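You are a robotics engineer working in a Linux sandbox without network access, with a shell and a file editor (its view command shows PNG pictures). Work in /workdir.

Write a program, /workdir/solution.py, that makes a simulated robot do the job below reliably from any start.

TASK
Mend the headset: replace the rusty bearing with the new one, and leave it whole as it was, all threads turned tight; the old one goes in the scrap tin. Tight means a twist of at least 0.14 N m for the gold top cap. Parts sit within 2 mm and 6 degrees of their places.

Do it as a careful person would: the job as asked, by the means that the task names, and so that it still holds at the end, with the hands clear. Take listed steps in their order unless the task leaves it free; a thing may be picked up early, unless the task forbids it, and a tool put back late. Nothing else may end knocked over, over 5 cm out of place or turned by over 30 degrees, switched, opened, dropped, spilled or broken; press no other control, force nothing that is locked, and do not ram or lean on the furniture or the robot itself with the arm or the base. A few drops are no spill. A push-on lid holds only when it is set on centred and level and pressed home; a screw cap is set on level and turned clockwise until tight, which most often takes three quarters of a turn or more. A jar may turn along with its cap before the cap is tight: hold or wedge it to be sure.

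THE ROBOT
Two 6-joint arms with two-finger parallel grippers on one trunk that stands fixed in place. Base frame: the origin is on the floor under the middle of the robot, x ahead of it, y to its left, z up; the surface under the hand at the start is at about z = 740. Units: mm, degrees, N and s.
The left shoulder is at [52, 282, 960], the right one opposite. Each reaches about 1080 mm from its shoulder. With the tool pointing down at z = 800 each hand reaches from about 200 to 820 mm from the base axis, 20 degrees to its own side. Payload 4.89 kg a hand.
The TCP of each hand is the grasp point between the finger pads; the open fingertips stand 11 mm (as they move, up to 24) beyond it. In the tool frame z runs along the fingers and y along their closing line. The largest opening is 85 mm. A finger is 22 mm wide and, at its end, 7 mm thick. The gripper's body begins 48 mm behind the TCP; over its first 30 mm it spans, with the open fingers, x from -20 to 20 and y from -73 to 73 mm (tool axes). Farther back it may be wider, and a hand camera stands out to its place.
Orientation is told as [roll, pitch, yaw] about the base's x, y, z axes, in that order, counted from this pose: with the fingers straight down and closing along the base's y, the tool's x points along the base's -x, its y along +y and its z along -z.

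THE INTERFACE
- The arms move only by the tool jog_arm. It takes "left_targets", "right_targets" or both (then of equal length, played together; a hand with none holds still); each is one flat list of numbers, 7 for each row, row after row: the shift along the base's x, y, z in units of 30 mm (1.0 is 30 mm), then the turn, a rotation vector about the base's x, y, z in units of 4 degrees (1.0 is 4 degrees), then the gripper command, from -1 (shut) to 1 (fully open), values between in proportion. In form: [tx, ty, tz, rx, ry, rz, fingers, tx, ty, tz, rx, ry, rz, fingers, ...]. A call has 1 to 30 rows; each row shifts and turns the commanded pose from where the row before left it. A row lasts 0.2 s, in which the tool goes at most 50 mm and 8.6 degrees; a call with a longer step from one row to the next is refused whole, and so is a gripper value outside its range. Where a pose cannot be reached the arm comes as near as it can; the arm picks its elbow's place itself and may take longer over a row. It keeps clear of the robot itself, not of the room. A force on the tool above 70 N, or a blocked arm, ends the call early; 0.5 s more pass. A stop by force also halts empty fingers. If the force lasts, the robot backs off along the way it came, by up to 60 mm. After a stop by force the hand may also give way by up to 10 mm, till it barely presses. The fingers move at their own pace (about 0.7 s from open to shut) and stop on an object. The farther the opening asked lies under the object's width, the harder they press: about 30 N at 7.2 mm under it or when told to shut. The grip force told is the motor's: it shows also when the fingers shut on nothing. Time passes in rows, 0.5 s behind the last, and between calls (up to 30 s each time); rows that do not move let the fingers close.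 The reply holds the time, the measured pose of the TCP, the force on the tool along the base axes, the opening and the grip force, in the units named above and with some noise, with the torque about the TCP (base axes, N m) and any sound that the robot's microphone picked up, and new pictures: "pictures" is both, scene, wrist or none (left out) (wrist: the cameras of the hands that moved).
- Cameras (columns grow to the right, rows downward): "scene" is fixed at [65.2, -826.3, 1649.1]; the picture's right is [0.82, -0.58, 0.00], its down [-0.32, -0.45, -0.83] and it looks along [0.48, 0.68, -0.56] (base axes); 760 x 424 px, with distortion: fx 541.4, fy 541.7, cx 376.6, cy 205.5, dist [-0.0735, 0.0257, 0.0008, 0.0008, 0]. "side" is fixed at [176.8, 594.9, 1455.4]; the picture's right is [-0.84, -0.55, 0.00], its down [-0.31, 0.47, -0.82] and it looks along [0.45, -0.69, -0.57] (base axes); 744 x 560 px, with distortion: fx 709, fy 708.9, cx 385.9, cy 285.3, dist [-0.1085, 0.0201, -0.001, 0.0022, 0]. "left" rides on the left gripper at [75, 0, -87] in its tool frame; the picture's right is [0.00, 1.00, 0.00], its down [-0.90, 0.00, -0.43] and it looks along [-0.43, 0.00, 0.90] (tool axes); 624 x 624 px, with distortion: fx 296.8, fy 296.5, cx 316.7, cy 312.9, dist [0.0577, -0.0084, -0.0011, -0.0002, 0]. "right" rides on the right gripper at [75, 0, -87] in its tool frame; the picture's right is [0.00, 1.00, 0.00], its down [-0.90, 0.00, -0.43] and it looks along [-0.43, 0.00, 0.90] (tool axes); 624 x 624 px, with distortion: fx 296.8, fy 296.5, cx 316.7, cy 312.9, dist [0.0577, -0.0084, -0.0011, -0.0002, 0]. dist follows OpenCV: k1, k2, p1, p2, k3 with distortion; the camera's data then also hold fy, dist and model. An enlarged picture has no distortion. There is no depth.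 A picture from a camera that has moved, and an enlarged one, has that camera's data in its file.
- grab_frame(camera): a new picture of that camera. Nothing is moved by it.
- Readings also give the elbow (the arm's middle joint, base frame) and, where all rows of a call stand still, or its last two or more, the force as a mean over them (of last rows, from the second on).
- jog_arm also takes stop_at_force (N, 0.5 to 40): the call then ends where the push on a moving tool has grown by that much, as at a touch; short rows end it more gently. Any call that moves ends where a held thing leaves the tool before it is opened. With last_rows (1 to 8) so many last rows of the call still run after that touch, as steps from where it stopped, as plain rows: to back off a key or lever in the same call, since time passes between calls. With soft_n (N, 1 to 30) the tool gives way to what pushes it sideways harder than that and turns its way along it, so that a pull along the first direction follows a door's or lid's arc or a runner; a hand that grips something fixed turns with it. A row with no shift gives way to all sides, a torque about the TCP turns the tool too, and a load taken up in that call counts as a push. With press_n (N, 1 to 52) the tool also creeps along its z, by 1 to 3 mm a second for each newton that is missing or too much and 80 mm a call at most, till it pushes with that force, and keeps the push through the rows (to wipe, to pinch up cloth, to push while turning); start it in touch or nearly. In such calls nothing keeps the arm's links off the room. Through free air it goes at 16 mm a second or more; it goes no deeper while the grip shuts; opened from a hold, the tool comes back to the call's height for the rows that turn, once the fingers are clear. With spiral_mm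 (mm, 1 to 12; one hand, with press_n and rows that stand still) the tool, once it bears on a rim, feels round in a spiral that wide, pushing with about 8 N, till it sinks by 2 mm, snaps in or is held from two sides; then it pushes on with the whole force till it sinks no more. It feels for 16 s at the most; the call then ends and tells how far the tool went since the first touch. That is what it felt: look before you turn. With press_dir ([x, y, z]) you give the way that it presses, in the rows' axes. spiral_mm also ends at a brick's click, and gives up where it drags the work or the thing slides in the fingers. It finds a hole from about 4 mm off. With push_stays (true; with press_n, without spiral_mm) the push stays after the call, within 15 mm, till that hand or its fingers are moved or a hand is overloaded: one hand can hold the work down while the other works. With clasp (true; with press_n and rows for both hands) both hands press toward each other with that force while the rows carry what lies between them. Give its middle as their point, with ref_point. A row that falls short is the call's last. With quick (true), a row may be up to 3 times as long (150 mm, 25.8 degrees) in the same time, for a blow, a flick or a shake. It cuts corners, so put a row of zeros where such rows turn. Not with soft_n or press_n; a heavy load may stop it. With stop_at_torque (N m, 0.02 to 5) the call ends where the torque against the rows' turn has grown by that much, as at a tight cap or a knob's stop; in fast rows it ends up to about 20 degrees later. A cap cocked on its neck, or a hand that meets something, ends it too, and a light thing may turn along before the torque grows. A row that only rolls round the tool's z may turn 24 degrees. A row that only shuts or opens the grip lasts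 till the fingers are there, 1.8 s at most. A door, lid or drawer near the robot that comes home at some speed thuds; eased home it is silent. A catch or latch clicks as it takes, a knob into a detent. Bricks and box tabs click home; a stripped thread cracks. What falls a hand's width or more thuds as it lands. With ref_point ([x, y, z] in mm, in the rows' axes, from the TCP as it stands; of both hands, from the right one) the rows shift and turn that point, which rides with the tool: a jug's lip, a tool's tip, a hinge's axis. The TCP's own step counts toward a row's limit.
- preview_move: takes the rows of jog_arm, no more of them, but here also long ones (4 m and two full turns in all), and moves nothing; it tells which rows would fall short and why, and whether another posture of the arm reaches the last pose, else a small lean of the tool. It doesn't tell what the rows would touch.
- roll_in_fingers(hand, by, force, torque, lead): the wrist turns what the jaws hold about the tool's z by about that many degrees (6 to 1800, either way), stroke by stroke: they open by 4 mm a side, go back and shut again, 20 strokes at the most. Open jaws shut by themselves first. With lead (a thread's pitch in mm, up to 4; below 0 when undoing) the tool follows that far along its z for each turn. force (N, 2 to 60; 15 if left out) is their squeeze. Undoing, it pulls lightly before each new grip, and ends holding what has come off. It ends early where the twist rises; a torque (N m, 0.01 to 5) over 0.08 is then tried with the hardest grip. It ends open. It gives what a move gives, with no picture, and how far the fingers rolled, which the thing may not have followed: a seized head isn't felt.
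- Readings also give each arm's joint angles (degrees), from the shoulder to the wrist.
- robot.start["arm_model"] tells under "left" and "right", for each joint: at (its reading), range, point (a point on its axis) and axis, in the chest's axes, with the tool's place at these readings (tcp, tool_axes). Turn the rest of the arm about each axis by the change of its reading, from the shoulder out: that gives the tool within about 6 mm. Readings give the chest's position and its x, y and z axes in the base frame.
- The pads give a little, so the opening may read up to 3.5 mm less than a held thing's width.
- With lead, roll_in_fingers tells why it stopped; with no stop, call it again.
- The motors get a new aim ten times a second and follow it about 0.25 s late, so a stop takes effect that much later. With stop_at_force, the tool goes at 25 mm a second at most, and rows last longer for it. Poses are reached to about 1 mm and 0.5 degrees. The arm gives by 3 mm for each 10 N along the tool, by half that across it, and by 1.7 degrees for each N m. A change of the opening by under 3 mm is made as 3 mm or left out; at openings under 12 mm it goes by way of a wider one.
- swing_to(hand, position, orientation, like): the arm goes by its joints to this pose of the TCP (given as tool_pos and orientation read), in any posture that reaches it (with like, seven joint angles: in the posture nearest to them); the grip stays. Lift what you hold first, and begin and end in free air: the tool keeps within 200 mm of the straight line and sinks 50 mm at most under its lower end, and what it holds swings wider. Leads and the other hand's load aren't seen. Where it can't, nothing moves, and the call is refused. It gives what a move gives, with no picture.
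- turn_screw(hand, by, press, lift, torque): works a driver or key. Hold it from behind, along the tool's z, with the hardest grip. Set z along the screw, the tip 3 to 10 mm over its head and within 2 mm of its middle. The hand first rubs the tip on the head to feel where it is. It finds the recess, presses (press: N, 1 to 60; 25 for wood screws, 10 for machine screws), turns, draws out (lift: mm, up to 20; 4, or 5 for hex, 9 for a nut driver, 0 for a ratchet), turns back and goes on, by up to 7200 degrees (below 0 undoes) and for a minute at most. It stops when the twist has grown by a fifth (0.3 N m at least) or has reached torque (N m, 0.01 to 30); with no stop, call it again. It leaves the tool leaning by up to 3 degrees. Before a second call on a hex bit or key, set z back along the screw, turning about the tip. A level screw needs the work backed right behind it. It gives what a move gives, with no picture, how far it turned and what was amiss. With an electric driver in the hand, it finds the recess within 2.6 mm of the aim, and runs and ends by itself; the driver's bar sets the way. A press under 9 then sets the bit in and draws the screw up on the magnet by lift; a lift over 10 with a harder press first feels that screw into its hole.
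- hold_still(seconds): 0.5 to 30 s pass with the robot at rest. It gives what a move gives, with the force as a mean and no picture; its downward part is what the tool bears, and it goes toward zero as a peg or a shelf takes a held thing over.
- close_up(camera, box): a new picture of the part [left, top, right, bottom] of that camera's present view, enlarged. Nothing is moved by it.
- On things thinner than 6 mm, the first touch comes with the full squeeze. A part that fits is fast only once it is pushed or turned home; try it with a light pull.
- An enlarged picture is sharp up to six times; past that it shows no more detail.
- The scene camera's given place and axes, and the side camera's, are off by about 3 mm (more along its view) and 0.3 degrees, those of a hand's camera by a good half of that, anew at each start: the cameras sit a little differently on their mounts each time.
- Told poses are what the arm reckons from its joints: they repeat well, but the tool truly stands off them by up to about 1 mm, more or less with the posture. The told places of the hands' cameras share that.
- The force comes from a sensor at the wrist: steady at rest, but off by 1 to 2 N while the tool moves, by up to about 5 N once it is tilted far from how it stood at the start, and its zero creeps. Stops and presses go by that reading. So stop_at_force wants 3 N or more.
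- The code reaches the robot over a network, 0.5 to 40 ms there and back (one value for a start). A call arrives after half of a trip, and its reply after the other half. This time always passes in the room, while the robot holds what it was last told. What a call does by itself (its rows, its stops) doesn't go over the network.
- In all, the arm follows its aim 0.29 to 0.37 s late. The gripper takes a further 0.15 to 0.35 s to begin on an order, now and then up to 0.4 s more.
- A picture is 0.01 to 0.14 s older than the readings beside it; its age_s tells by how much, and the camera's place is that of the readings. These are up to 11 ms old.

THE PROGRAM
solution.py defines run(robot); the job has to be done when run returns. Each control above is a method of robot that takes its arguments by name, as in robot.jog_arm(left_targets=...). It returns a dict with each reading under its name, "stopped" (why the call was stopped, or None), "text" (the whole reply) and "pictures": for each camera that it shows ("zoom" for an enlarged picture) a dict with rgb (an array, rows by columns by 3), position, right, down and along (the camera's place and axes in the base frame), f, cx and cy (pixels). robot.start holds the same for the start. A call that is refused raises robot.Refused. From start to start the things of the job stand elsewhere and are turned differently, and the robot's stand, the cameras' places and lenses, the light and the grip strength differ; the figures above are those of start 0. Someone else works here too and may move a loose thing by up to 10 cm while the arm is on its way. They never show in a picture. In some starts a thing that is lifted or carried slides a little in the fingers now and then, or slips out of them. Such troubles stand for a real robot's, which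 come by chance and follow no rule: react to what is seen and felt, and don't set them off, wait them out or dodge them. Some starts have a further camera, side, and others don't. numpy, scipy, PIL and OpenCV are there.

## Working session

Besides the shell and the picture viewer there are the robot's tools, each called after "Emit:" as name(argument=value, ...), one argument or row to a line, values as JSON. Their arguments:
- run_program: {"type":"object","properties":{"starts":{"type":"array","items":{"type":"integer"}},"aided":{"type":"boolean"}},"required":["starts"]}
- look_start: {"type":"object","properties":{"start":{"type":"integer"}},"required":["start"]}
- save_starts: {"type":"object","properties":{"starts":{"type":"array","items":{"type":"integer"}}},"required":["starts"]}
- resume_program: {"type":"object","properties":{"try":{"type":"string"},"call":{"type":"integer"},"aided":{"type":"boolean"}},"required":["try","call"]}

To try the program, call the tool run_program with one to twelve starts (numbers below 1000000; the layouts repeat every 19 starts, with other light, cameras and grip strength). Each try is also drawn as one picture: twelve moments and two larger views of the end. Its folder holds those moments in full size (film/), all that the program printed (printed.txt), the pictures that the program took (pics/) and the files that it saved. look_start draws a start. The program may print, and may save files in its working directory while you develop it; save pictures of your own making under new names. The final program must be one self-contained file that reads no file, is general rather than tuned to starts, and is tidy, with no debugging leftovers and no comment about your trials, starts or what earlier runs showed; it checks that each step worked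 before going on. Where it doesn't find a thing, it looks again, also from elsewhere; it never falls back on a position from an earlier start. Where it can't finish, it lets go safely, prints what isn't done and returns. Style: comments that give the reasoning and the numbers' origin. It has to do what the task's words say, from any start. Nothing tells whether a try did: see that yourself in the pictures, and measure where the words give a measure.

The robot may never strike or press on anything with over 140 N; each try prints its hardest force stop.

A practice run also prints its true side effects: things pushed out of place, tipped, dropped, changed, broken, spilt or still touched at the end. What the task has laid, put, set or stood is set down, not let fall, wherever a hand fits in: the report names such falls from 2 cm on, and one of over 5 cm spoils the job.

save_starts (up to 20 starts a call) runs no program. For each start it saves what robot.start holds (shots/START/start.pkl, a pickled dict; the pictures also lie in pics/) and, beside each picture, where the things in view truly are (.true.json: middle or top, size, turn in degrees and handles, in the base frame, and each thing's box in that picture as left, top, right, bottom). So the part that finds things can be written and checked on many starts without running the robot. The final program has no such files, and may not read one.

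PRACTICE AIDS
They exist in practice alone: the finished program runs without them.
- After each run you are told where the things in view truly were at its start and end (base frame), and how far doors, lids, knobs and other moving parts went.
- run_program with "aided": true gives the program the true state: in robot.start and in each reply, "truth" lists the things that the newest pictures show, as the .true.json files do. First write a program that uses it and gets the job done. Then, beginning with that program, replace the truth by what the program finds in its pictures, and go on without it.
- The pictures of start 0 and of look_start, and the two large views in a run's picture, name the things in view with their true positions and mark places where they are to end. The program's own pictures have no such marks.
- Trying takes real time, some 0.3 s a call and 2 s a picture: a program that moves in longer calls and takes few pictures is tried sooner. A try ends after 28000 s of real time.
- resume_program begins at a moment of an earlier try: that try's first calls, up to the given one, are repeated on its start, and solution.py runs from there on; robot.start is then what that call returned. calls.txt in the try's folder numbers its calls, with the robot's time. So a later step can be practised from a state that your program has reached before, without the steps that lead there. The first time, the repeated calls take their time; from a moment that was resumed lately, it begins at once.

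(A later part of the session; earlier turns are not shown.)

```bash
cd /workdir && wc -l main.py && sed -n 1,420p main.py
```

```text
1281 main.py
"""Replace the rusty bearing of a bicycle headset.

One arm does the job, guided by its wrist camera and by touch. It unscrews the cap, lays cap, stem,
sleeve and cover on free bench, puts the rusty bearing in the tin and builds the stack up again on
the new bearing. Parts are found by fitting their outlines to colour masks; every height is counted
from a touch on the cap. A part that slips or has been moved is searched for and taken again.

Units are mm, degrees and N. The hand's frame equals the base frame when the fingers point down and
close along y: z runs from the fingers to the wrist and the camera sits on the -x side.
"""
from dataclasses import dataclass
from functools import partial
from itertools import product

import cv2
import numpy as np
from scipy.ndimage import binary_erosion, binary_fill_holes
from scipy.spatial.transform import Rotation

AHEAD, LEFT, UP = np.eye(3)
LEVEL = Rotation.identity()


class Failure(Exception):
    """The job cannot go on."""


class Slipped(Exception):
    """The part has left the fingers, or is not where they were to take it."""


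# ---------------------------------------------------------------------------------------- geometry

def turn(degrees, axis=UP):
    return Rotation.from_rotvec(degrees * axis, degrees=True)


def wrap(degrees):
    return (degrees + 180) % 360 - 180


def direction(vector):
    return np.degrees(np.arctan2(vector[1], vector[0]))


def apart(a, b):
    """Distance seen from above."""
    return np.hypot(*(a - b)[:2])


def discs(*rings):
    """Points on circles about z, each given as (radius, height)."""
    angles = np.linspace(0, 2 * np.pi, 36, endpoint=False)
    return np.array([(r * np.cos(a), r * np.sin(a), z) for r, z in rings for a in angles])


def box(xs, ys, zs):
    return np.array([(x, y, z) for x in xs for y in ys for z in zs], float)


class Pose:
    def __init__(self, place, attitude=LEVEL):
        self.place, self.attitude = np.array(place, float), attitude
        self.matrix = attitude.as_matrix()
        self.axis = self.matrix[:, 2]

    def __mul__(self, other):
        return Pose(self.apply(other.place), self.attitude * other.attitude)

    def inv(self):
        return Pose(-self.place @ self.matrix, self.attitude.inv())

    def apply(self, points):
        return self.place + points @ self.matrix.T

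    def shifted(self, by):
        return Pose(self.place + by, self.attitude)

    def turned(self, degrees):
        return Pose(self.place, turn(degrees) * self.attitude)

    def stepped(self, step):
        """Shifted and turned by six numbers along and about the base's axes."""
        return Pose(self.place + step[:3], Rotation.from_rotvec(step[3:], degrees=True) * self.attitude)

    def step_to(self, other):
        return np.r_[other.place - self.place, (other.attitude * self.attitude.inv()).as_rotvec(degrees=True)]

    def at_height(self, z):
        return self.shifted((z - self.place[2]) * UP)

    @property
    def tilt(self):
        return np.degrees(np.arccos(np.clip(self.axis[2], -1, 1)))

    @property
    def yaw(self):
        """The turn about z that remains when the tilt is undone."""
        _, _, z, w = self.attitude.as_quat()
        return wrap(2 * direction((w, z)))


def angle(a, b):
    """Between the attitudes of two poses."""
    return np.degrees((a.attitude * b.attitude.inv()).magnitude())


# --------------------------------------------------------------------------------------- the parts

class Shape:
    """What shows of a thing in its colour: convex bodies, less what is seen through all `bore` discs."""

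    def __init__(self, colour, bodies, bore=()):
        self.colour, self.bodies, self.bore = colour, bodies, bore
        self.points = np.vstack(bodies)
        self.middle = (self.points.min(0) + self.points.max(0)) / 2
        self.radius = np.hypot(*(self.points - self.middle)[:, :2].T).max()


def ring(colour, radius, bore, *heights):
    return Shape(colour, [discs(*((radius, z) for z in heights))], [discs((bore, z)) for z in heights])


@dataclass(frozen=True, eq=False)
class Hold:
    """A round wall that the jaws can take."""
    middle: np.ndarray   # in the part's frame
    width: float
    depth: float         # how far the fingertips may reach past the middle
    gap: float = 0.8     # and how far they stay over the bench


@dataclass(frozen=True, eq=False)
class Part:
    name: str
    shape: Shape   # about the middle of the part's own axis
    half: float    # half its height
    seat: float    # height of its middle over the bench when it is fitted
    hold: Hold
    rests: tuple   # (tilt, height of its middle) for each way it can lie
    underside: Shape = None   # what shows when it lies upside down, if that differs
    steel: np.ndarray = None  # points on bare steel that tell which way round it lies

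    @property
    def width(self):
        return self.hold.width

    @property
    def top(self):
        return self.seat + self.half

    @property
    def bite(self):
        """Height of the fingertips over its middle when it is held upright."""
        return self.hold.middle[2] - self.hold.depth

    def shown(self, pose):
        return self.underside if self.underside and pose.tilt > 100 else self.shape


# The sizes are those of the real parts, measured in pictures from the side and between the jaws.
# Each part is held as deep as its neighbours in the stack allow, so that it may slide a little.
CAP = Part('gold top cap', Shape('gold', [discs((17, -1.2), (17, 7.7), (14.5, 9.7))]),
           9.7, 184.4, Hold(3.2 * UP, 34, 5.8, 3.5), ((0, 9.7), (0, 1.2), (29, 9.3), (180, 9.7), (90, 17)),
           steel=discs((1, -9.2)))   # its stud
# The stem: collar, arm (along -x), handlebar clamp and pinch lug. It can also be held by its arm.
STEM = Part('stem', Shape('black', [discs((17.6, -19.5), (17.6, 19.5)),
                                    turn(90, LEFT).apply(discs((13.8, -17), (13.8, -60))),
                                    turn(90, AHEAD).apply(discs((18.3, -19.4), (18.3, 19.4))) - 69.5 * AHEAD,
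                                    box((15, 25.5), (-8, 8), (-17, 17))]),
            20, 163, Hold(0 * UP, 36.5, 15), ((0, 20), (180, 20), (90, 19), (-90, 19)),
            steel=np.vstack([box((20, 22, 24), (-10.5, -12.5), (-10, 10)),   # bolt heads on one side of the lug
                             box((-86, -84, -82), (-14, 14), (-13.5, 13.5))]))   # and on the clamp
STEM_ARM = Hold(-34.5 * AHEAD, 28.4, 6)
SLEEVE = Part('red sleeve', ring('red', 17.05, 14.75, -7.5, 7.5),
              7.5, 135.5, Hold(0 * UP, 34.2, 6.3), ((0, 7.5), (90, 17)))
# The glossy cover's walls mirror the bench; only the faces that mirror the ceiling stand out.
COVER = Part('bearing cover', Shape('grey', [discs((22.7, 0.4), (17.3, 5.7))], [discs((14.6, 5.7))]),
             5.7, 122.3, Hold(-2.7 * UP, 45.4, 3.4), ((0, 5.7), (180, 5.7), (90, 22.7)), ring('grey', 22.7, 14.6, -5.7))
# Both faces of a bearing are alike. Of the new one, the blue seal shows.
RUSTY = Part('rusty bearing', ring('rust', 20.5, 16, -4, 4), 4, 115, Hold(0 * UP, 41, 9), ((0, 4), (90, 20.5)))
NEW = Part('new bearing', ring('seal', 19.7, 17.6, 4), 4, 115, Hold(0 * UP, 41, 9), ((0, 4), (90, 20.5)))

TIN = Shape('tin', [np.vstack([discs((9, 0), (9, 28)) + c for c in box((-46, 46), (-33.5, 33.5), (0,))])])
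TIN_WALLS = np.array([(-52.5, -40, 28), (52.5, -40, 28), (52.5, 40, 28), (-52.5, 40, 28)])
TIN_FLOOR = 4
PEGS = 35                              # the top of the peg boards' pegs, on which a fallen part may lie
BENCH = 740                            # as the task tells it; the touch on the cap then corrects it
TUBE_TOP, TUBE_RADIUS = 115, 23.5      # over the bench
STEERER_TOP, STEERER_WIDTH = 180, 28.6
PITCH, THREAD = 1.0, 4.5               # of the cap's thread: a loose cap stands higher by its length
CAP_TIPS = 186.2                       # fingertips 3 mm over the stem, or they would drag it round with the cap
TIGHT = 0.14 + 0.05                    # N m: what is asked, and room for the sensor's error


# ---------------------------------------------------------------------------------------- the hand

REACH, WRIST = 920, 242   # from the arm's model: shoulder to wrist when stretched, and wrist to TCP
STROKE = 330              # of the last joint's 350 degrees
LEANS = (-50, 60)         # about y: beyond these the camera, or the box opposite it, would meet the bench
SWAY = 45                 # about x: beyond this the lower finger would
TOUCH_GIVE = 1.3          # fingers and pads give this much before a touch is felt


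def fingertip(opening):
    """How far the fingertips stand beyond the TCP: they swing on 57 mm links, from 11 mm when wide open."""
    return np.sqrt(57.13 ** 2 - (opening / 2 - 4.93) ** 2) - 32.04


def hand_balls(opening):
    """Rows of (x, y, z, radius) that fill fingers, knuckles, body, wrist, camera and the box opposite it."""
    finger = [(-7.5, 3.5, 3.5, 3.5), (7.5, 3.5, 3.5, 3.5), (-6, 6, 20, 6), (6, 6, 20, 6),
              (0, 11, 38, 11), (0, 13, 65, 18)]
    return np.array([(x, side * (opening / 2 + y), z - fingertip(opening), r)
                     for x, y, z, r in finger for side in (-1, 1)]
                    + [(0, 0, 85, 38), (0, 0, 130, 45), (0, 0, 190, 48), (0, 0, WRIST, 58),
                       (-78, 0, 100, 26), (38, 0, 100, 24)])


def hand_outline(opening):
    """Convex bodies that cover what the wrist camera sees of its own gripper."""
    w, tip = opening / 2, fingertip(opening)
    bodies = [box((-22, 60), (-60, 60), (51, 60))]
    for side in (-1, 1):
        bodies.append(box((-13, 30), (side * (w - 1), side * (w + 10)), (-tip - 1.5, 15)))
        bodies.append(np.vstack([box((-16, 30), (side * (w - 1), side * (w + 22)), (16 - tip,)),
                                 box((-23, 30), (side * min(w - 1, 12), side * 80), (52,))]))
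    return bodies


# ------------------------------------------------------------------------------------------ vision

# Colours are told by u = log(red / green), v = log(blue / green) and l = log(green), each less the
# value for the bench's wood, which takes out exposure and colour cast. The limits lie between the
# typical (u, v) of the things: cap (0.13, -0.97), sleeve (1.33, -0.18), tin (0.8, 0.22), the sheen on
# its floor (0.5, 0.25), black parts (-0.13, 0.3), rust (0.35, -0.05), seal (-0.73, 0.88) or from afar
# (-0.23, 0.5), head tube (-0.66, 0.25), its blue plate (-0.55, 0.53), green mat (-0.33, 0.18).
COLOURS = {
    'gold': lambda u, v, l: (v < -0.45) & (u < 0.55),
    'red': lambda u, v, l: (u > 0.55) & (u - 2.5 * v > 0.65),
    'tin': lambda u, v, l: (u > 0.45) & (u - 2.5 * v < 0.65),
    'black': lambda u, v, l: ((v > 0.13) | (l < -2.2)) & (u > -0.3) & (u < 0.15) & (l < -0.15),
    'grey': lambda u, v, l: (v > 0.15) & (u > -0.3) & (u < 0.15) & (l < -0.15),
    'steel': lambda u, v, l: (v > 0.15) & (l > -0.15),
    'rust': lambda u, v, l: (u > -0.08) & (u < 0.55) & (u + v > 0.13) & (u + 2 * v < 0.7) & (l < -0.5),
    'seal': lambda u, v, l: (v > 0.44) & (v > 0.28 - 0.65 * u) & (l > -1.9),
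    'stand': lambda u, v, l: (u < -0.44) & (v > 0.1),
    'bench': lambda u, v, l: (np.hypot(u, v) < 0.13) | (np.hypot(u + 0.33, v - 0.18) < 0.1),
}
# Agreement of outline and mask, from 0 to 1: for a part in plain view, and for one in glare or partly hidden.
PLAIN, RECOGNISED = 0.85, 0.7


def tones(rgb):
    red, green, blue = np.log(cv2.GaussianBlur(rgb.astype(np.float32), (0, 0), 0.8) + 6).transpose(2, 0, 1)
    return np.dstack([red - green, blue - green, green])


def wood_tone(rgb):
    """The median of all that is bright and yellowish brown."""
    pixels = tones(rgb).reshape(-1, 3)
    u, v, l = pixels.T
    return np.median(pixels[(u > 0) & (u < 0.45) & (v < -0.2) & (v > -0.65) & (l > 4)], axis=0)


def lens(picture):
    return np.array([[picture['f'], 0, picture['cx']], [0, picture.get('fy', picture['f']), picture['cy']], [0, 0, 1]])


class Camera:
    def __init__(self, matrix, pose):
        self.focal, self.eye, self.rays = matrix[0, 0], pose.place, matrix @ pose.matrix.T

    def project(self, points):
        q = (points - self.eye) @ self.rays.T
        return q[..., :2] / np.maximum(q[..., 2:], 10)

    def along_sight(self, point, z):
        """Where the line of sight through a point is at height z."""
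        return self.eye + (point - self.eye) * (z - self.eye[2]) / (point[2] - self.eye[2])

    def pixels_per_mm(self, point):
        return self.focal / np.linalg.norm(point - self.eye)


class View(Camera):
    """A picture without distortion. Pixels on the `hidden` bodies count neither for nor against a part."""
    CELL = 2   # mm in a plan

    def __init__(self, picture, pose, wood, hidden):
        super().__init__(lens(picture), pose)
        rgb = picture['rgb']
        if 'dist' in picture:
            rgb = cv2.undistort(rgb, lens(picture), np.array(picture['dist']))
        self.tones = tones(rgb) - wood
        self.clear = np.ones(rgb.shape[:2], np.uint8)
        for body in hidden:
            cv2.fillConvexPoly(self.clear, cv2.convexHull(self.project(body).round().astype(np.int32)), 0)

    def mask(self, colour):
        mask = COLOURS[colour](*self.tones.transpose(2, 0, 1)).astype(np.uint8)
        return (mask if colour in ('seal', 'steel') else cv2.medianBlur(mask, 5)) * self.clear

    def sample(self, image, points):
        return cv2.remap(image.astype(np.float32), self.project(points).astype(np.float32), None, cv2.INTER_LINEAR)

    def share(self, colour, points):
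        return self.sample(self.mask(colour), points[None]).mean()

    def patches(self, shape, near, within):
        """Places at the height of `near` where a patch of the shape's colour and size stands out, best first."""
        steps = np.arange(-within - 2 * shape.radius, within + 2 * shape.radius, self.CELL)
        cells = near + np.dstack([*np.meshgrid(steps, steps), np.zeros((len(steps),) * 2)])
        plan = self.sample(self.mask(shape.colour), cells)
        size = int(1.6 * shape.radius / self.CELL)
        out = np.hypot(*np.mgrid[-size:size + 1, -size:size + 1]) * self.CELL / shape.radius
        inside, around = out < 1.1, (out > 1.25) & (out < 1.6)
        score = cv2.GaussianBlur(cv2.filter2D(plan, -1, inside / inside.sum() - around / around.sum()), (0, 0), 2)
        peaks = (score == cv2.dilate(score, np.ones((size, size)))) & (score > 0.03)
        places = [np.average(cells, (0, 1), 1e-9 + plan * (np.linalg.norm(cells - peak, axis=2) < 1.3 * shape.radius))
                  for peak in cells[peaks][np.argsort(-score[peaks])]]
        return [place for place in places if apart(place, near) < within]


class Window:
    """The piece of a view round a shape, as a coarse grid on which the shape can be drawn quickly."""
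    SIZE = 72
    GRID = np.mgrid[:SIZE, :SIZE][::-1].reshape(2, -1).astype(np.float32)

    def __init__(self, view, shape, pose):
        self.view, self.shape = view, shape
        pixels, per_mm = view.project(pose.apply(shape.points)), view.pixels_per_mm(pose.place)
        self.cell = (np.ptp(pixels, axis=0).max() + 30 * per_mm) / self.SIZE
        self.origin = (pixels.min(0) + pixels.max(0) - self.SIZE * self.cell) / 2
        self.mm = self.cell / per_mm
        at = (self.GRID.T * self.cell + self.origin).astype(np.float32).reshape(self.SIZE, self.SIZE, 2)
        clear, seen = (cv2.remap(cv2.GaussianBlur(image.astype(np.float32), (0, 0), self.cell / 2), at, None,
                                 cv2.INTER_LINEAR) for image in (view.clear, view.mask(shape.colour)))
        self.clear = clear > 0.97
        self.seen = seen * self.clear
        if not shape.bore:   # holes in the mask are glare, lettering, contents or the stem's bores
            self.seen[binary_erosion(binary_fill_holes(self.seen > 0.25), iterations=2)] = 1

    def outside(self, pose):
        """How many cells each cell lies outside the shape's outline; negative inside."""
        def distance(body):
            corners = (self.view.project(pose.apply(body)) - self.origin) / self.cell
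            hull = cv2.convexHull(corners.astype(np.float32))[:, 0]
            normals = (np.roll(hull, -1, 0) - hull)[:, ::-1] * np.float32([1, -1])
            normals /= np.linalg.norm(normals, axis=1, keepdims=True) + 1e-9
            return (normals @ self.GRID - (normals * hull).sum(1, keepdims=True)).max(0)

        outside = np.min([distance(body) for body in self.shape.bodies], axis=0)
        if self.shape.bore:
            outside = np.maximum(outside, -np.max([distance(end) for end in self.shape.bore], axis=0))
        return outside.reshape(self.SIZE, self.SIZE)

    def misfit(self, pose, blur):
        drawn = (0.5 - 0.5 * np.tanh(self.outside(pose) / 0.7)) * self.clear
        return cv2.GaussianBlur(drawn - self.seen, (0, 0), blur).ravel()

    def overlap(self, pose):
        """Twice the cells that outline and mask share, and the cells of both. A half hidden outline counts against."""
        outside = self.outside(pose)
        drawn, seen = (outside < 0) & self.clear, (self.seen > 0.5) & (outside * self.mm < 9)
        return 2 * (drawn & seen).sum(), max(drawn.sum() + seen.sum(), (outside < 0).sum(), 1)


def fit(views, shape, pose, free, frame=LEVEL):
    """Move a shape onto its masks by damped least squares, from blurred to sharp.

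    `free` names the ways it may move: along (x, y, z) and about (a, b, c) the axes of `frame`.
    Returns the pose and how well outlines and masks agree, from 0 to 1.
    """
    windows = [Window(view, shape, pose) for view in views]
    # Two degrees move a part's rim about as far as a millimetre does.
    ways = np.kron(np.diag([1, 2]), frame.as_matrix().T)[['xyzabc'.index(way) for way in free]]

    def misfit(at):
        return np.concatenate([window.misfit(at, blur) for window in windows])

    for blur in (3, 1, 0.3):
        for _ in range(10):
            error = misfit(pose)
            slopes = np.array([misfit(pose.stepped(0.2 * way)) - error for way in ways]) / 0.2
            normal = slopes @ slopes.T
            step = -np.linalg.solve(normal + (1e-3 * blur * normal.trace() + 1e-6) * np.eye(len(ways)), slopes @ error)
            pose = pose.stepped(step / max(1, np.abs(step).max() / 5) @ ways)
            if np.abs(step).max() < 0.1 * blur:
                break
    return pose, np.divide(*np.sum([window.overlap(pose) for window in windows], axis=0))


def best(fits):
    return max(fits, key=lambda found: found[1])


def recognise(part, views, place, bench, raised):
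    """The pose of a part that lies about here, and the agreement: each way it can rest is tried.

    It lies on the bench or on something that is `raised` that much at most.
    """
    def judge(pose, handicap=0.0):
        """The outline is shifted onto each view by itself, since the camera's told place is a little off."""
        shifted = [fit([view], part.shown(pose), pose, 'xy') for view in views]
        agreement = np.mean([overlap - apart(at.place, pose.place) / 100 for at, overlap in shifted])
        if part.steel is not None:   # each point on its upper side votes for or against
            marks = pose.apply(part.steel)
            seen = np.mean([view.sample(view.mask('steel'), marks[None]) for view in views], axis=0)
            agreement += 0.2 * np.mean((seen - 0.3) * (marks[:, 2] > pose.place[2] - 3))
        return pose, agreement - handicap

    def settle(start, height):
        shape = part.shown(start)
        pose, _ = fit(views, shape, start, 'xyzc')
        lift = pose.place[2] - bench - height
        if not 3 < lift < raised:   # the bench's height is known better than the camera can tell it
            pose, _ = fit(views, shape, pose.at_height(bench + height + raised * (lift > 3)), 'xyc')
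        yield judge(pose)
        pose, _ = fit(views, shape, pose, 'xyzabc')   # it may also lean on something
```

```bash
cd /workdir && sed -n 420,860p main.py
```

```text
        pose, _ = fit(views, shape, pose, 'xyzabc')   # it may also lean on something
        if -6 < pose.place[2] - bench - height < raised + 12:
            yield judge(pose, 0.04)

    fits = []
    for tilt, height in part.rests:
        attitudes = [turn(yaw) * turn(tilt, AHEAD) for yaw in range(0, 360, 15)]
        shape = part.shown(Pose(place, attitudes[0]))
        starts = [Pose(place - attitude.apply(shape.middle), attitude) for attitude in attitudes]
        window = Window(views[0], shape, starts[0])
        first = np.argmin([np.square(window.misfit(start, 3)).sum() for start in starts])
        # A blurred outline tells its direction but hardly one end from the other.
        for back in (0, 12) if tilt % 180 or part is STEM else (0,):
            fits += settle(starts[first - back], height)
    return best(fits)


# ----------------------------------------------------------------------------------------- the arm

class Arm:
    def __init__(self, robot, side):
        self.robot, self.side, self.reply = robot, side, robot.start
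        model, picture = robot.start['arm_model'][side], robot.start['pictures'][side]
        self.shoulder = np.add(robot.start['chest position'], model['point'][0])
        self.roll_sense = np.sign(model['axis'][-1][2])
        self.lens, self.size = lens(picture), picture['rgb'].shape[1::-1]
        axes = np.transpose([picture['right'], picture['down'], picture['along']])
        self.mount = self.pose.inv() * Pose(picture['position'], Rotation.from_matrix(axes))
        self.wood = wood_tone(picture['rgb'])
        self.aim = self.pose   # the commanded pose, from which rows count
        self.fingers = 1.0
        self.load = None   # the opening at which a part is held

    def read(self, name):
        return np.array(self.reply[f'{self.side}_{name}'], float)

    @property
    def pose(self):
        return Pose(self.read('tool_pos'), Rotation.from_euler('xyz', self.read('orientation'), degrees=True))

    @property
    def opening(self):
        return float(self.read('gripper_width'))

    @property
    def wound(self):
        """How far the last joint has turned the hand anticlockwise from the middle of its range."""
        return self.roll_sense * self.read('joint angles')[-1]

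    def bearing(self, place):
        """Roughly the hand's yaw at this place when the last joint is in the middle of its range."""
        return direction(place - self.shoulder)

    def spare_reach(self, pose):
        return REACH - np.linalg.norm(pose.apply(WRIST * UP) - self.shoulder)

    def wrist_height(self, pose):
        """Of the joint 100 mm behind the wrist, which dips when the hand points away from the robot."""
        back = np.cross(pose.axis, turn(self.bearing(pose.place)).apply(LEFT))
        return pose.apply(WRIST * UP)[2] + 100 * back[2] / np.linalg.norm(back)

    def within_reach(self, pose):
        """The pose, drawn toward the shoulder at the same height if it is too far out."""
        while self.spare_reach(pose) < 0:
            pose = pose.shifted(turn(self.bearing(pose.place)).apply(-2 * AHEAD))
        return pose

    def play(self, rows, **options):
        """Run rows of (shift in mm, turn in degrees); returns whether they were stopped."""
        for first in range(0, len(rows), 30):
            targets = []
            for row in rows[first:first + 30]:
                targets += [*(row / (30, 30, 30, 4, 4, 4)).tolist(), self.fingers]
                self.aim = self.aim.stepped(row)
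            self.reply = self.robot.jog_arm(**{f'{self.side}_targets': targets}, **options)
            stopped, error = self.reply['stopped'], self.pose.place - self.aim.place
            if stopped or 'press_n' in options or np.linalg.norm(error) > 8 or angle(self.pose, self.aim) > 2:
                self.aim = self.pose
            elif np.linalg.norm(self.read('contact_force')) < 2.5:
                # The joints stick, so each move ends some 0.3 mm off by chance: believe only a part of the error.
                self.aim = self.aim.shifted(0.4 * error)
            if self.load and (self.opening < self.load - 4 or 'left the tool' in (stopped or '')):
                self.load = None
                raise Slipped
            if stopped:
                return True
        return False

    def rest(self, rows=2, **options):
        return self.play([np.zeros(6)] * rows, **options)

    def move(self, *goals, step=40, **options):
        """Go through the poses on straight lines, turning whichever way keeps the last joint in range."""
        def coordinates(pose, wound=0):
            middle = self.bearing(pose.place) + wound
            lean = (pose.attitude * turn(-pose.yaw)).as_rotvec(degrees=True)
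            return np.r_[pose.place, lean, middle + wrap(pose.yaw - middle)]

        last, start, rows = self.aim, coordinates(self.aim, self.wound), []
        for goal in goals:
            # Sticking joints overshoot a turn of under half a degree, so it is left out.
            end = coordinates(goal) if angle(goal, last) > 0.5 else np.r_[goal.place, start[3:]]
            way = np.abs(end - start)
            count = max(np.linalg.norm(way[:3]) / step, (np.linalg.norm(way[3:6]) + way[6]) / 8)
            for at in np.linspace(start, end, int(count) + 2)[1:]:
                pose = Pose(at[:3], Rotation.from_rotvec(at[3:6], degrees=True) * turn(at[6]))
                rows.append(last.step_to(pose))
                last = pose
            start = end
        return self.play(rows, **options)

    def shift(self, by, **options):
        return self.move(self.aim.shifted(by), **options)

    def feel_down(self, expected, beyond, force=4):
        """Sink till something is touched: briskly to 5 mm over the expected height, then at 7 mm a second."""
        pose = self.aim
        if pose.place[2] > expected + 6 and self.move(pose.at_height(expected + 5), step=5, stop_at_force=force + 4):
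            return True
        return self.move(pose.at_height(expected - beyond), step=1.5, stop_at_force=force)

    def roll(self, degrees, pitch=0.0, step=23.9, **options):
        """Turn about the vertical, rising or sinking with a thread of that pitch."""
        count = int(abs(degrees) / step) + 1
        return self.play([np.r_[0, 0, pitch / 360, 0, 0, 1] * degrees / count] * count, **options)

    def wind_to(self, degrees):
        self.roll(degrees - self.wound)

    def open_to(self, opening):
        self.load = None
        fingers = opening / 42.5 - 1
        if fingers != self.fingers:
            self.fingers = fingers
            self.rest(1)

    def grip(self, width):
        self.load, self.fingers = None, -1
        if self.rest(1):   # a jolt has halted the fingers
            self.rest(3)
        if not -4 < self.opening - width < 3:   # the pads give by up to 3.5 mm
            raise Slipped
        self.load = self.opening

    def view(self, picture, hidden=()):
        hand = self.pose
        return View(picture, hand * self.mount, self.wood, [*map(hand.apply, hand_outline(self.opening)), *hidden])

    def look(self, hidden=()):
        return self.view(self.robot.grab_frame(camera=self.side)['pictures'][self.side], hidden)

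    def look_at(self, place, radius, hidden=()):
        """An enlarged view of that much room round a place."""
        camera = Camera(self.lens, self.pose * self.mount)
        half = np.clip(1.2 * radius * camera.pixels_per_mm(place), 52, min(self.size) / 2)
        middle = np.clip(camera.project(place), half, np.subtract(self.size, half))
        reply = self.robot.close_up(camera=self.side, box=[int(edge) for edge in (*(middle - half), *(middle + half))])
        return self.view(reply['pictures']['zoom'], hidden)


# ----------------------------------------------------------------------------------------- the job

ATTEMPTS = 12   # for each move of a part; a tumbled stem needs several grasps to stand upright again
HOVER = 45      # the hand looks at a part from this far back; it also clears the tin's 28 mm walls
SCRAPPING = 'put the rusty bearing in the tin'


class Job:
    def __init__(self, robot):
        self.arms = [Arm(robot, side) for side in ('left', 'right')]
        self.arm = None
        self.foot = None      # where the steerer's axis meets the bench
        self.heading = 0.0    # the stem's yaw as it was found
        self.stack = [RUSTY, COVER, SLEEVE, STEM, CAP]   # the parts on the steerer
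        self.proud = 0.0      # how far the top one of them hangs over its seat, if it has jammed there
        self.loose = {}       # the last known pose of each part that is neither fitted nor held
        self.tin = None
        self.plan = None      # a view of the bench in front of the headset, and its bare pixels
        self.spots = []       # bare places on the bench
        self.grip = None      # the held part's pose in the hand
        self.misses = []      # (place, hand's yaw) of grasps that failed
        self.unsure = set()   # loose parts that have fallen or toppled since they were seen

    @property
    def bench(self):
        return self.foot[2]

    @property
    def facing(self):
        """The hand's yaw at the headset: the jaws close across the stem, the camera is on the robot's side."""
        return wrap(2 * self.heading) / 2

    @property
    def stack_top(self):
        return self.stack[-1].top + self.proud if self.stack else TUBE_TOP

    def stack_up(self, part, top):
        """Note a part on the steerer whose top was felt at that height; of a cocked one, up to 4 mm too high."""
        self.stack.append(part)
        self.proud = max(0, top - 4 - part.top)

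    def unstack(self, part):
        if part in self.stack:
            self.stack.remove(part)
        self.proud = 0.0

    def seated(self, part):
        return Pose(self.foot + part.seat * UP, turn(self.heading))

    def on_axis(self, tip_height, opening):
        """The hand over the steerer, its fingertips that high over the bench."""
        return Pose(self.foot + (tip_height + fingertip(opening)) * UP, turn(self.facing))

    def tip_height(self):
        return self.arm.pose.place[2] - fingertip(self.arm.opening) - self.bench

    # ---- keeping clear

    def known_bodies(self, but=None):
        """The headset and the loose parts, as convex bodies."""
        poses = {**{part: self.seated(part) for part in self.stack}, **self.loose}
        return [self.foot + discs((TUBE_RADIUS, 0), (TUBE_RADIUS, TUBE_TOP)),
                self.foot + discs((STEERER_WIDTH / 2 + 1, TUBE_TOP), (STEERER_WIDTH / 2 + 1, STEERER_TOP + 1))] + [
            pose.apply(1.08 * body) for part, pose in poses.items() if part is not but for body in part.shape.bodies]

    def obstacles(self, but=None):
        """Rows of (x, y, top, radius): posts standing on the bench that fill all that is known."""
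        posts = [(*(body.min(0) + body.max(0))[:2] / 2, body[:, 2].max(), np.hypot(*np.ptp(body, axis=0)[:2]) / 2.6)
                 for body in self.known_bodies(but)]
        if self.tin:
            corners = self.tin.apply(TIN_WALLS)
            posts += [(*point, 3) for a, b in zip(corners, np.roll(corners, 1, 0)) for point in np.linspace(a, b, 16)]
        return np.array(posts)

    def is_bare(self, place):
        view, bare = self.plan
        patch = np.r_[place[:2], self.bench] + discs(*((radius, 0) for radius in range(4, 44, 3)))
        return view.sample(bare, patch[None]).mean() > 0.97

    def choose(self, part, options, room):
        """Of (cost, hand pose, opening, ...), the cheapest that is in reach and leaves `room` round the hand."""
        arm, posts, chosen = self.arm, self.obstacles(but=part), None
        least = 300   # dearer than this, the hand would be over 10 mm deep in something or out of reach
        load = [(*point, 0) for point in self.grip.apply(part.shape.points[::6])] if arm.load else []
        for cost, hand, opening, *more in sorted(options, key=lambda option: option[0]):
            if cost >= least:
                break
            # Leaning by more than 45 degrees brings the hand's body down to the height of the pegs.
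            if (abs(wrap(hand.yaw - arm.bearing(hand.place))) > 145 or arm.wrist_height(hand) < self.bench + 95
                    or hand.tilt > 46 and not self.is_bare(hand.apply(100 * UP))):
                continue
            way = (hand, hand.shifted(HOVER * hand.axis))
            balls = np.vstack([hand_balls(opening), *load])
            gaps = np.array([pose.apply(balls[:, :3]) for pose in way])[:, :, None] - posts[:, :3]
            beside, above = np.hypot(gaps[..., 0], gaps[..., 1]) - posts[:, 3], gaps[..., 2]
            clearance = (np.maximum(beside, above) - balls[:, 3:]).min()
            reach = min(map(arm.spare_reach, way))
            cost += 2 * max(0, room - clearance) + 20 * max(0, 2 - clearance) + 40 * max(0, 4 - reach)
            if cost < least:
                chosen, least = (hand, opening, *more), cost
        if chosen is None:
            raise Failure(f'the hand cannot get at the {part.name}')
        return chosen

    def travel(self, goal, part=None):
        """Go up, across and down, with the fingers and any held part passing 10 mm over the headset."""
        arm, start = self.arm, self.arm.aim
        hang = fingertip(0)
        if part:
            hang = max([hang] + [hand.place[2] - self.lowest(part, hand) for hand in (start, goal)])
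        cruise = self.bench + max(self.stack_top, STEERER_TOP) + 10 + hang
        via = [pose.at_height(cruise) for pose in (start, goal) if pose.place[2] < cruise]
        if apart(start.place, goal.place) < 8 and angle(start, goal) < 8:
            via = []
        if arm.move(*map(arm.within_reach, via + [goal])):
            raise Failure('the arm met something on its way')

    def lowest(self, part, hand):
        """The height of the held part's lowest point."""
        solid = np.vstack([part.shape.points, discs((3 if part is CAP else 16, -part.half))])
        return (hand * self.grip).apply(solid)[:, 2].min()

    # ---- finding things

    def lookouts(self):
        """Views of the bench: those of the start, then from farther and farther out with the hands tipped ahead."""
        for arm in self.arms:
            yield arm, arm.view(arm.robot.start['pictures'][arm.side])
        for x, y in ((420, 330), (600, 250), (450, 600)):
            for arm in self.arms:
                arm.move(Pose((x, np.copysign(y, arm.shoulder[1]), 1180), turn(-20, LEFT)))
                yield arm, arm.look()

    def find_headset(self):
        """The cap is the gold disc that has a green tube under it."""
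        for arm, view in self.lookouts():
            for place in view.patches(CAP.shape, np.array([650, 0, BENCH + CAP.seat]), 700)[:6]:
                cap, agreement = fit([view], CAP.shape, Pose(place), 'xy')
                foot = cap.place - CAP.seat * UP
                if agreement > RECOGNISED and view.share('stand', foot + discs((15, 0), (30, 0), (12, 50))) > 0.2:
                    self.foot = foot
                    return
        raise Failure('the headset is nowhere to be seen')

    def engage(self, places):
        """Work with the arm that has most reach to spare at these places; the other stands aside."""
        self.arm, idle = sorted(self.arms, key=lambda arm: -min(arm.spare_reach(Pose(place)) for place in places))
        for arm in (idle, self.arm):
            if arm.aim.place[2] < self.bench + 300:
                arm.move(arm.within_reach(arm.aim.at_height(self.bench + 310)))
        idle.move(Pose((380, np.copysign(560, idle.shoulder[1]), 1200)))

    def stations(self, place):
        """Wide views of a place from several sides, so that the headset cannot hide the same spot in all."""
        for offset in ((-20, 0), (-20, -140), (-20, 140), (-170, 0), (90, 0)):
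            self.travel(Pose(np.r_[place[:2] + offset, self.bench + 310]))
            yield self.arm.look(self.known_bodies())

    def survey(self):
        """Find the stem's heading, bare bench, the tin and the new bearing; then settle which arm works."""
        self.engage([self.on_axis(self.stack_top, 0).place])
        for side in (0, -70, 70):
            self.travel(Pose(self.foot + (-110, side, 310)))
            if self.see_heading() and self.see_spots():
                break
        else:
            raise Failure('the stem, or bare bench in front of it, is nowhere to be seen')
        self.find_tin(self.foot)
        self.loose[NEW] = self.find(NEW, self.foot)
        self.unsure.add(NEW)   # the camera's place is not yet gauged
        # The hand may lean for the tin, which gains it some 90 mm.
        self.engage([self.on_axis(self.stack_top + 10, 0).place, self.loose[NEW].place + 60 * UP,
                     self.tin.place + turn(direction(self.tin.place)).apply(-90 * AHEAD)])

    def see_heading(self):
        view = self.arm.look_at(self.seated(STEM).place, 110)
        cap, _ = fit([view], CAP.shape, self.seated(CAP), 'xy')
        stem, agreement = best(fit([view], STEM.shape, Pose(cap.place - (CAP.seat - STEM.seat) * UP, turn(yaw)), 'c')
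                               for yaw in range(0, 360, 30))
        if agreement > RECOGNISED:
            self.foot, self.heading = cap.place - CAP.seat * UP, stem.yaw
        return agreement > RECOGNISED

    def see_spots(self):
        """Bare bench is wood or mat without the sharp edges that peg boards of the same wood have."""
        view = self.arm.look()
        light = view.tones[..., 2]
        edges = np.abs(light - cv2.GaussianBlur(light, (0, 0), 4)) > 0.15
        self.plan = view, view.mask('bench') * ~edges
        self.spots = list(filter(self.is_bare, (self.foot + turn(bearing).apply(radius * AHEAD)
                                                for radius in (150, 190, 230) for bearing in range(90, 271, 15))))
        return len(self.spots) >= 4   # one for each part that comes off and goes on again

    def see_tin(self, place):
        view = self.arm.look_at(place, 110)
        tin, agreement = best(fit([view], TIN, Pose(np.r_[place[:2], self.bench], turn(yaw)), 'xyc')
                              for yaw in range(0, 180, 45))
        seen = agreement > 0.92   # strict, because a shop cloth has much the same colour and size
        if seen:
            self.tin = tin
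        return seen

    def find_tin(self, near):
        for view in self.stations(near):
            if any(self.see_tin(place) for place in view.patches(TIN, np.r_[near[:2], self.bench + 14], 330)[:3]):
                return
        raise Failure('the scrap tin is nowhere to be seen')

    def glance(self, part, place):
        return self.arm.look_at(place, part.shape.radius + 25, self.known_bodies(but=part))

    def identify(self, part, views, place):
        return recognise(part, views, place, self.bench, 0 if self.is_bare(place) else PEGS)

    def examine(self, part, place):
        """Recognise a part in two views, which gives its height.

        They slant from the robot's side, since the lamp glares from above, and do not look past the headset.
        """
        def blocked(side):
            return apart(place, self.foot) < 170 and abs(wrap(side - direction(self.foot - place))) < 40

        views = []
        self.arm.open_to(85)
        for side in sorted((145, 215, 100, 260), key=blocked)[:2]:
            self.travel(Pose(place + turn(side).apply(90 * AHEAD), turn(side - 180)).at_height(self.bench + 225))
            views.append(self.glance(part, place))
        return self.identify(part, views, place)

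    def find(self, part, near):
        """Search the bench for a part. Like parts of other jobs stand farther off, so near comes first."""
        for within, needed in ((220, 0.82), (450, 0.88), (220, RECOGNISED)):
            for view in self.stations(near):
                places = view.patches(part.shape, np.r_[near[:2], self.bench + 2 * part.half], within)[:4]
                hints = [self.identify(part, [self.glance(part, place)], place) for place in places]
                for hint, agreement in sorted(hints, key=lambda found: -found[1]):
                    if agreement > needed - 0.2:
                        pose, agreement = self.examine(part, hint.apply(part.shape.middle))
                        if agreement > needed:
                            return pose
        raise Failure(f'the {part.name} is nowhere to be seen')

    def locate(self, part):
        """Hover over a loose part and return its pose; if it no longer lies as it did, search for it."""
        pose = self.loose.pop(part)
        if part not in self.unsure:
            hand, opening, _ = self.plan_grasp(part, pose)
            self.arm.open_to(opening)
            self.travel(hand.shifted(HOVER * hand.axis))
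            views = [self.glance(part, pose.apply(part.shape.middle))]
            seen, agreement = fit(views, part.shape, pose, 'xyc')
            toppled = fit(views, part.shape, seen, 'xyzabc')[1] > agreement + 0.03
            if agreement > RECOGNISED and apart(seen.place, pose.place) < 8 and not toppled:
                return seen
        pose = self.find(part, pose.place)
        (self.unsure.add if pose.tilt > 45 else self.unsure.discard)(part)
        return pose

    def gauge_headset(self):
        """Find the steerer's axis and the bench's height as the arm itself reckons them.

        A camera that sits off its told place shifts the cap one way in the first view and the other way
        after half a turn of the hand. That gives both the axis and the camera's place.
        """
        self.arm.open_to(0)
        self.travel(self.on_axis(self.stack_top + 16, 0))
        first = self.sight_cap(180 - STROKE / 2)
        self.foot = first.place - CAP.seat * UP
        self.foot[2] += self.feel_cap()
        sightings, height = (first, self.sight_cap(-STROKE / 2)), self.seated(CAP).place[2]
        solution = np.linalg.lstsq(np.vstack([np.c_[AHEAD, LEFT, -seen.matrix] for seen in sightings]),
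                                   np.concatenate([seen.place - height * UP for seen in sightings]), rcond=None)[0]
        self.foot[:2] = solution[:2]
        self.arm.mount = self.arm.mount.shifted(solution[2:])

    def sight_cap(self, wound):
        """Where the cap is seen with the wrist wound about that far, together with the hand's attitude."""
        arm = self.arm
        arm.open_to(CAP.width + 12)
        for farther in (0, 25, 50):
            arm.wind_to(wound + farther)
```

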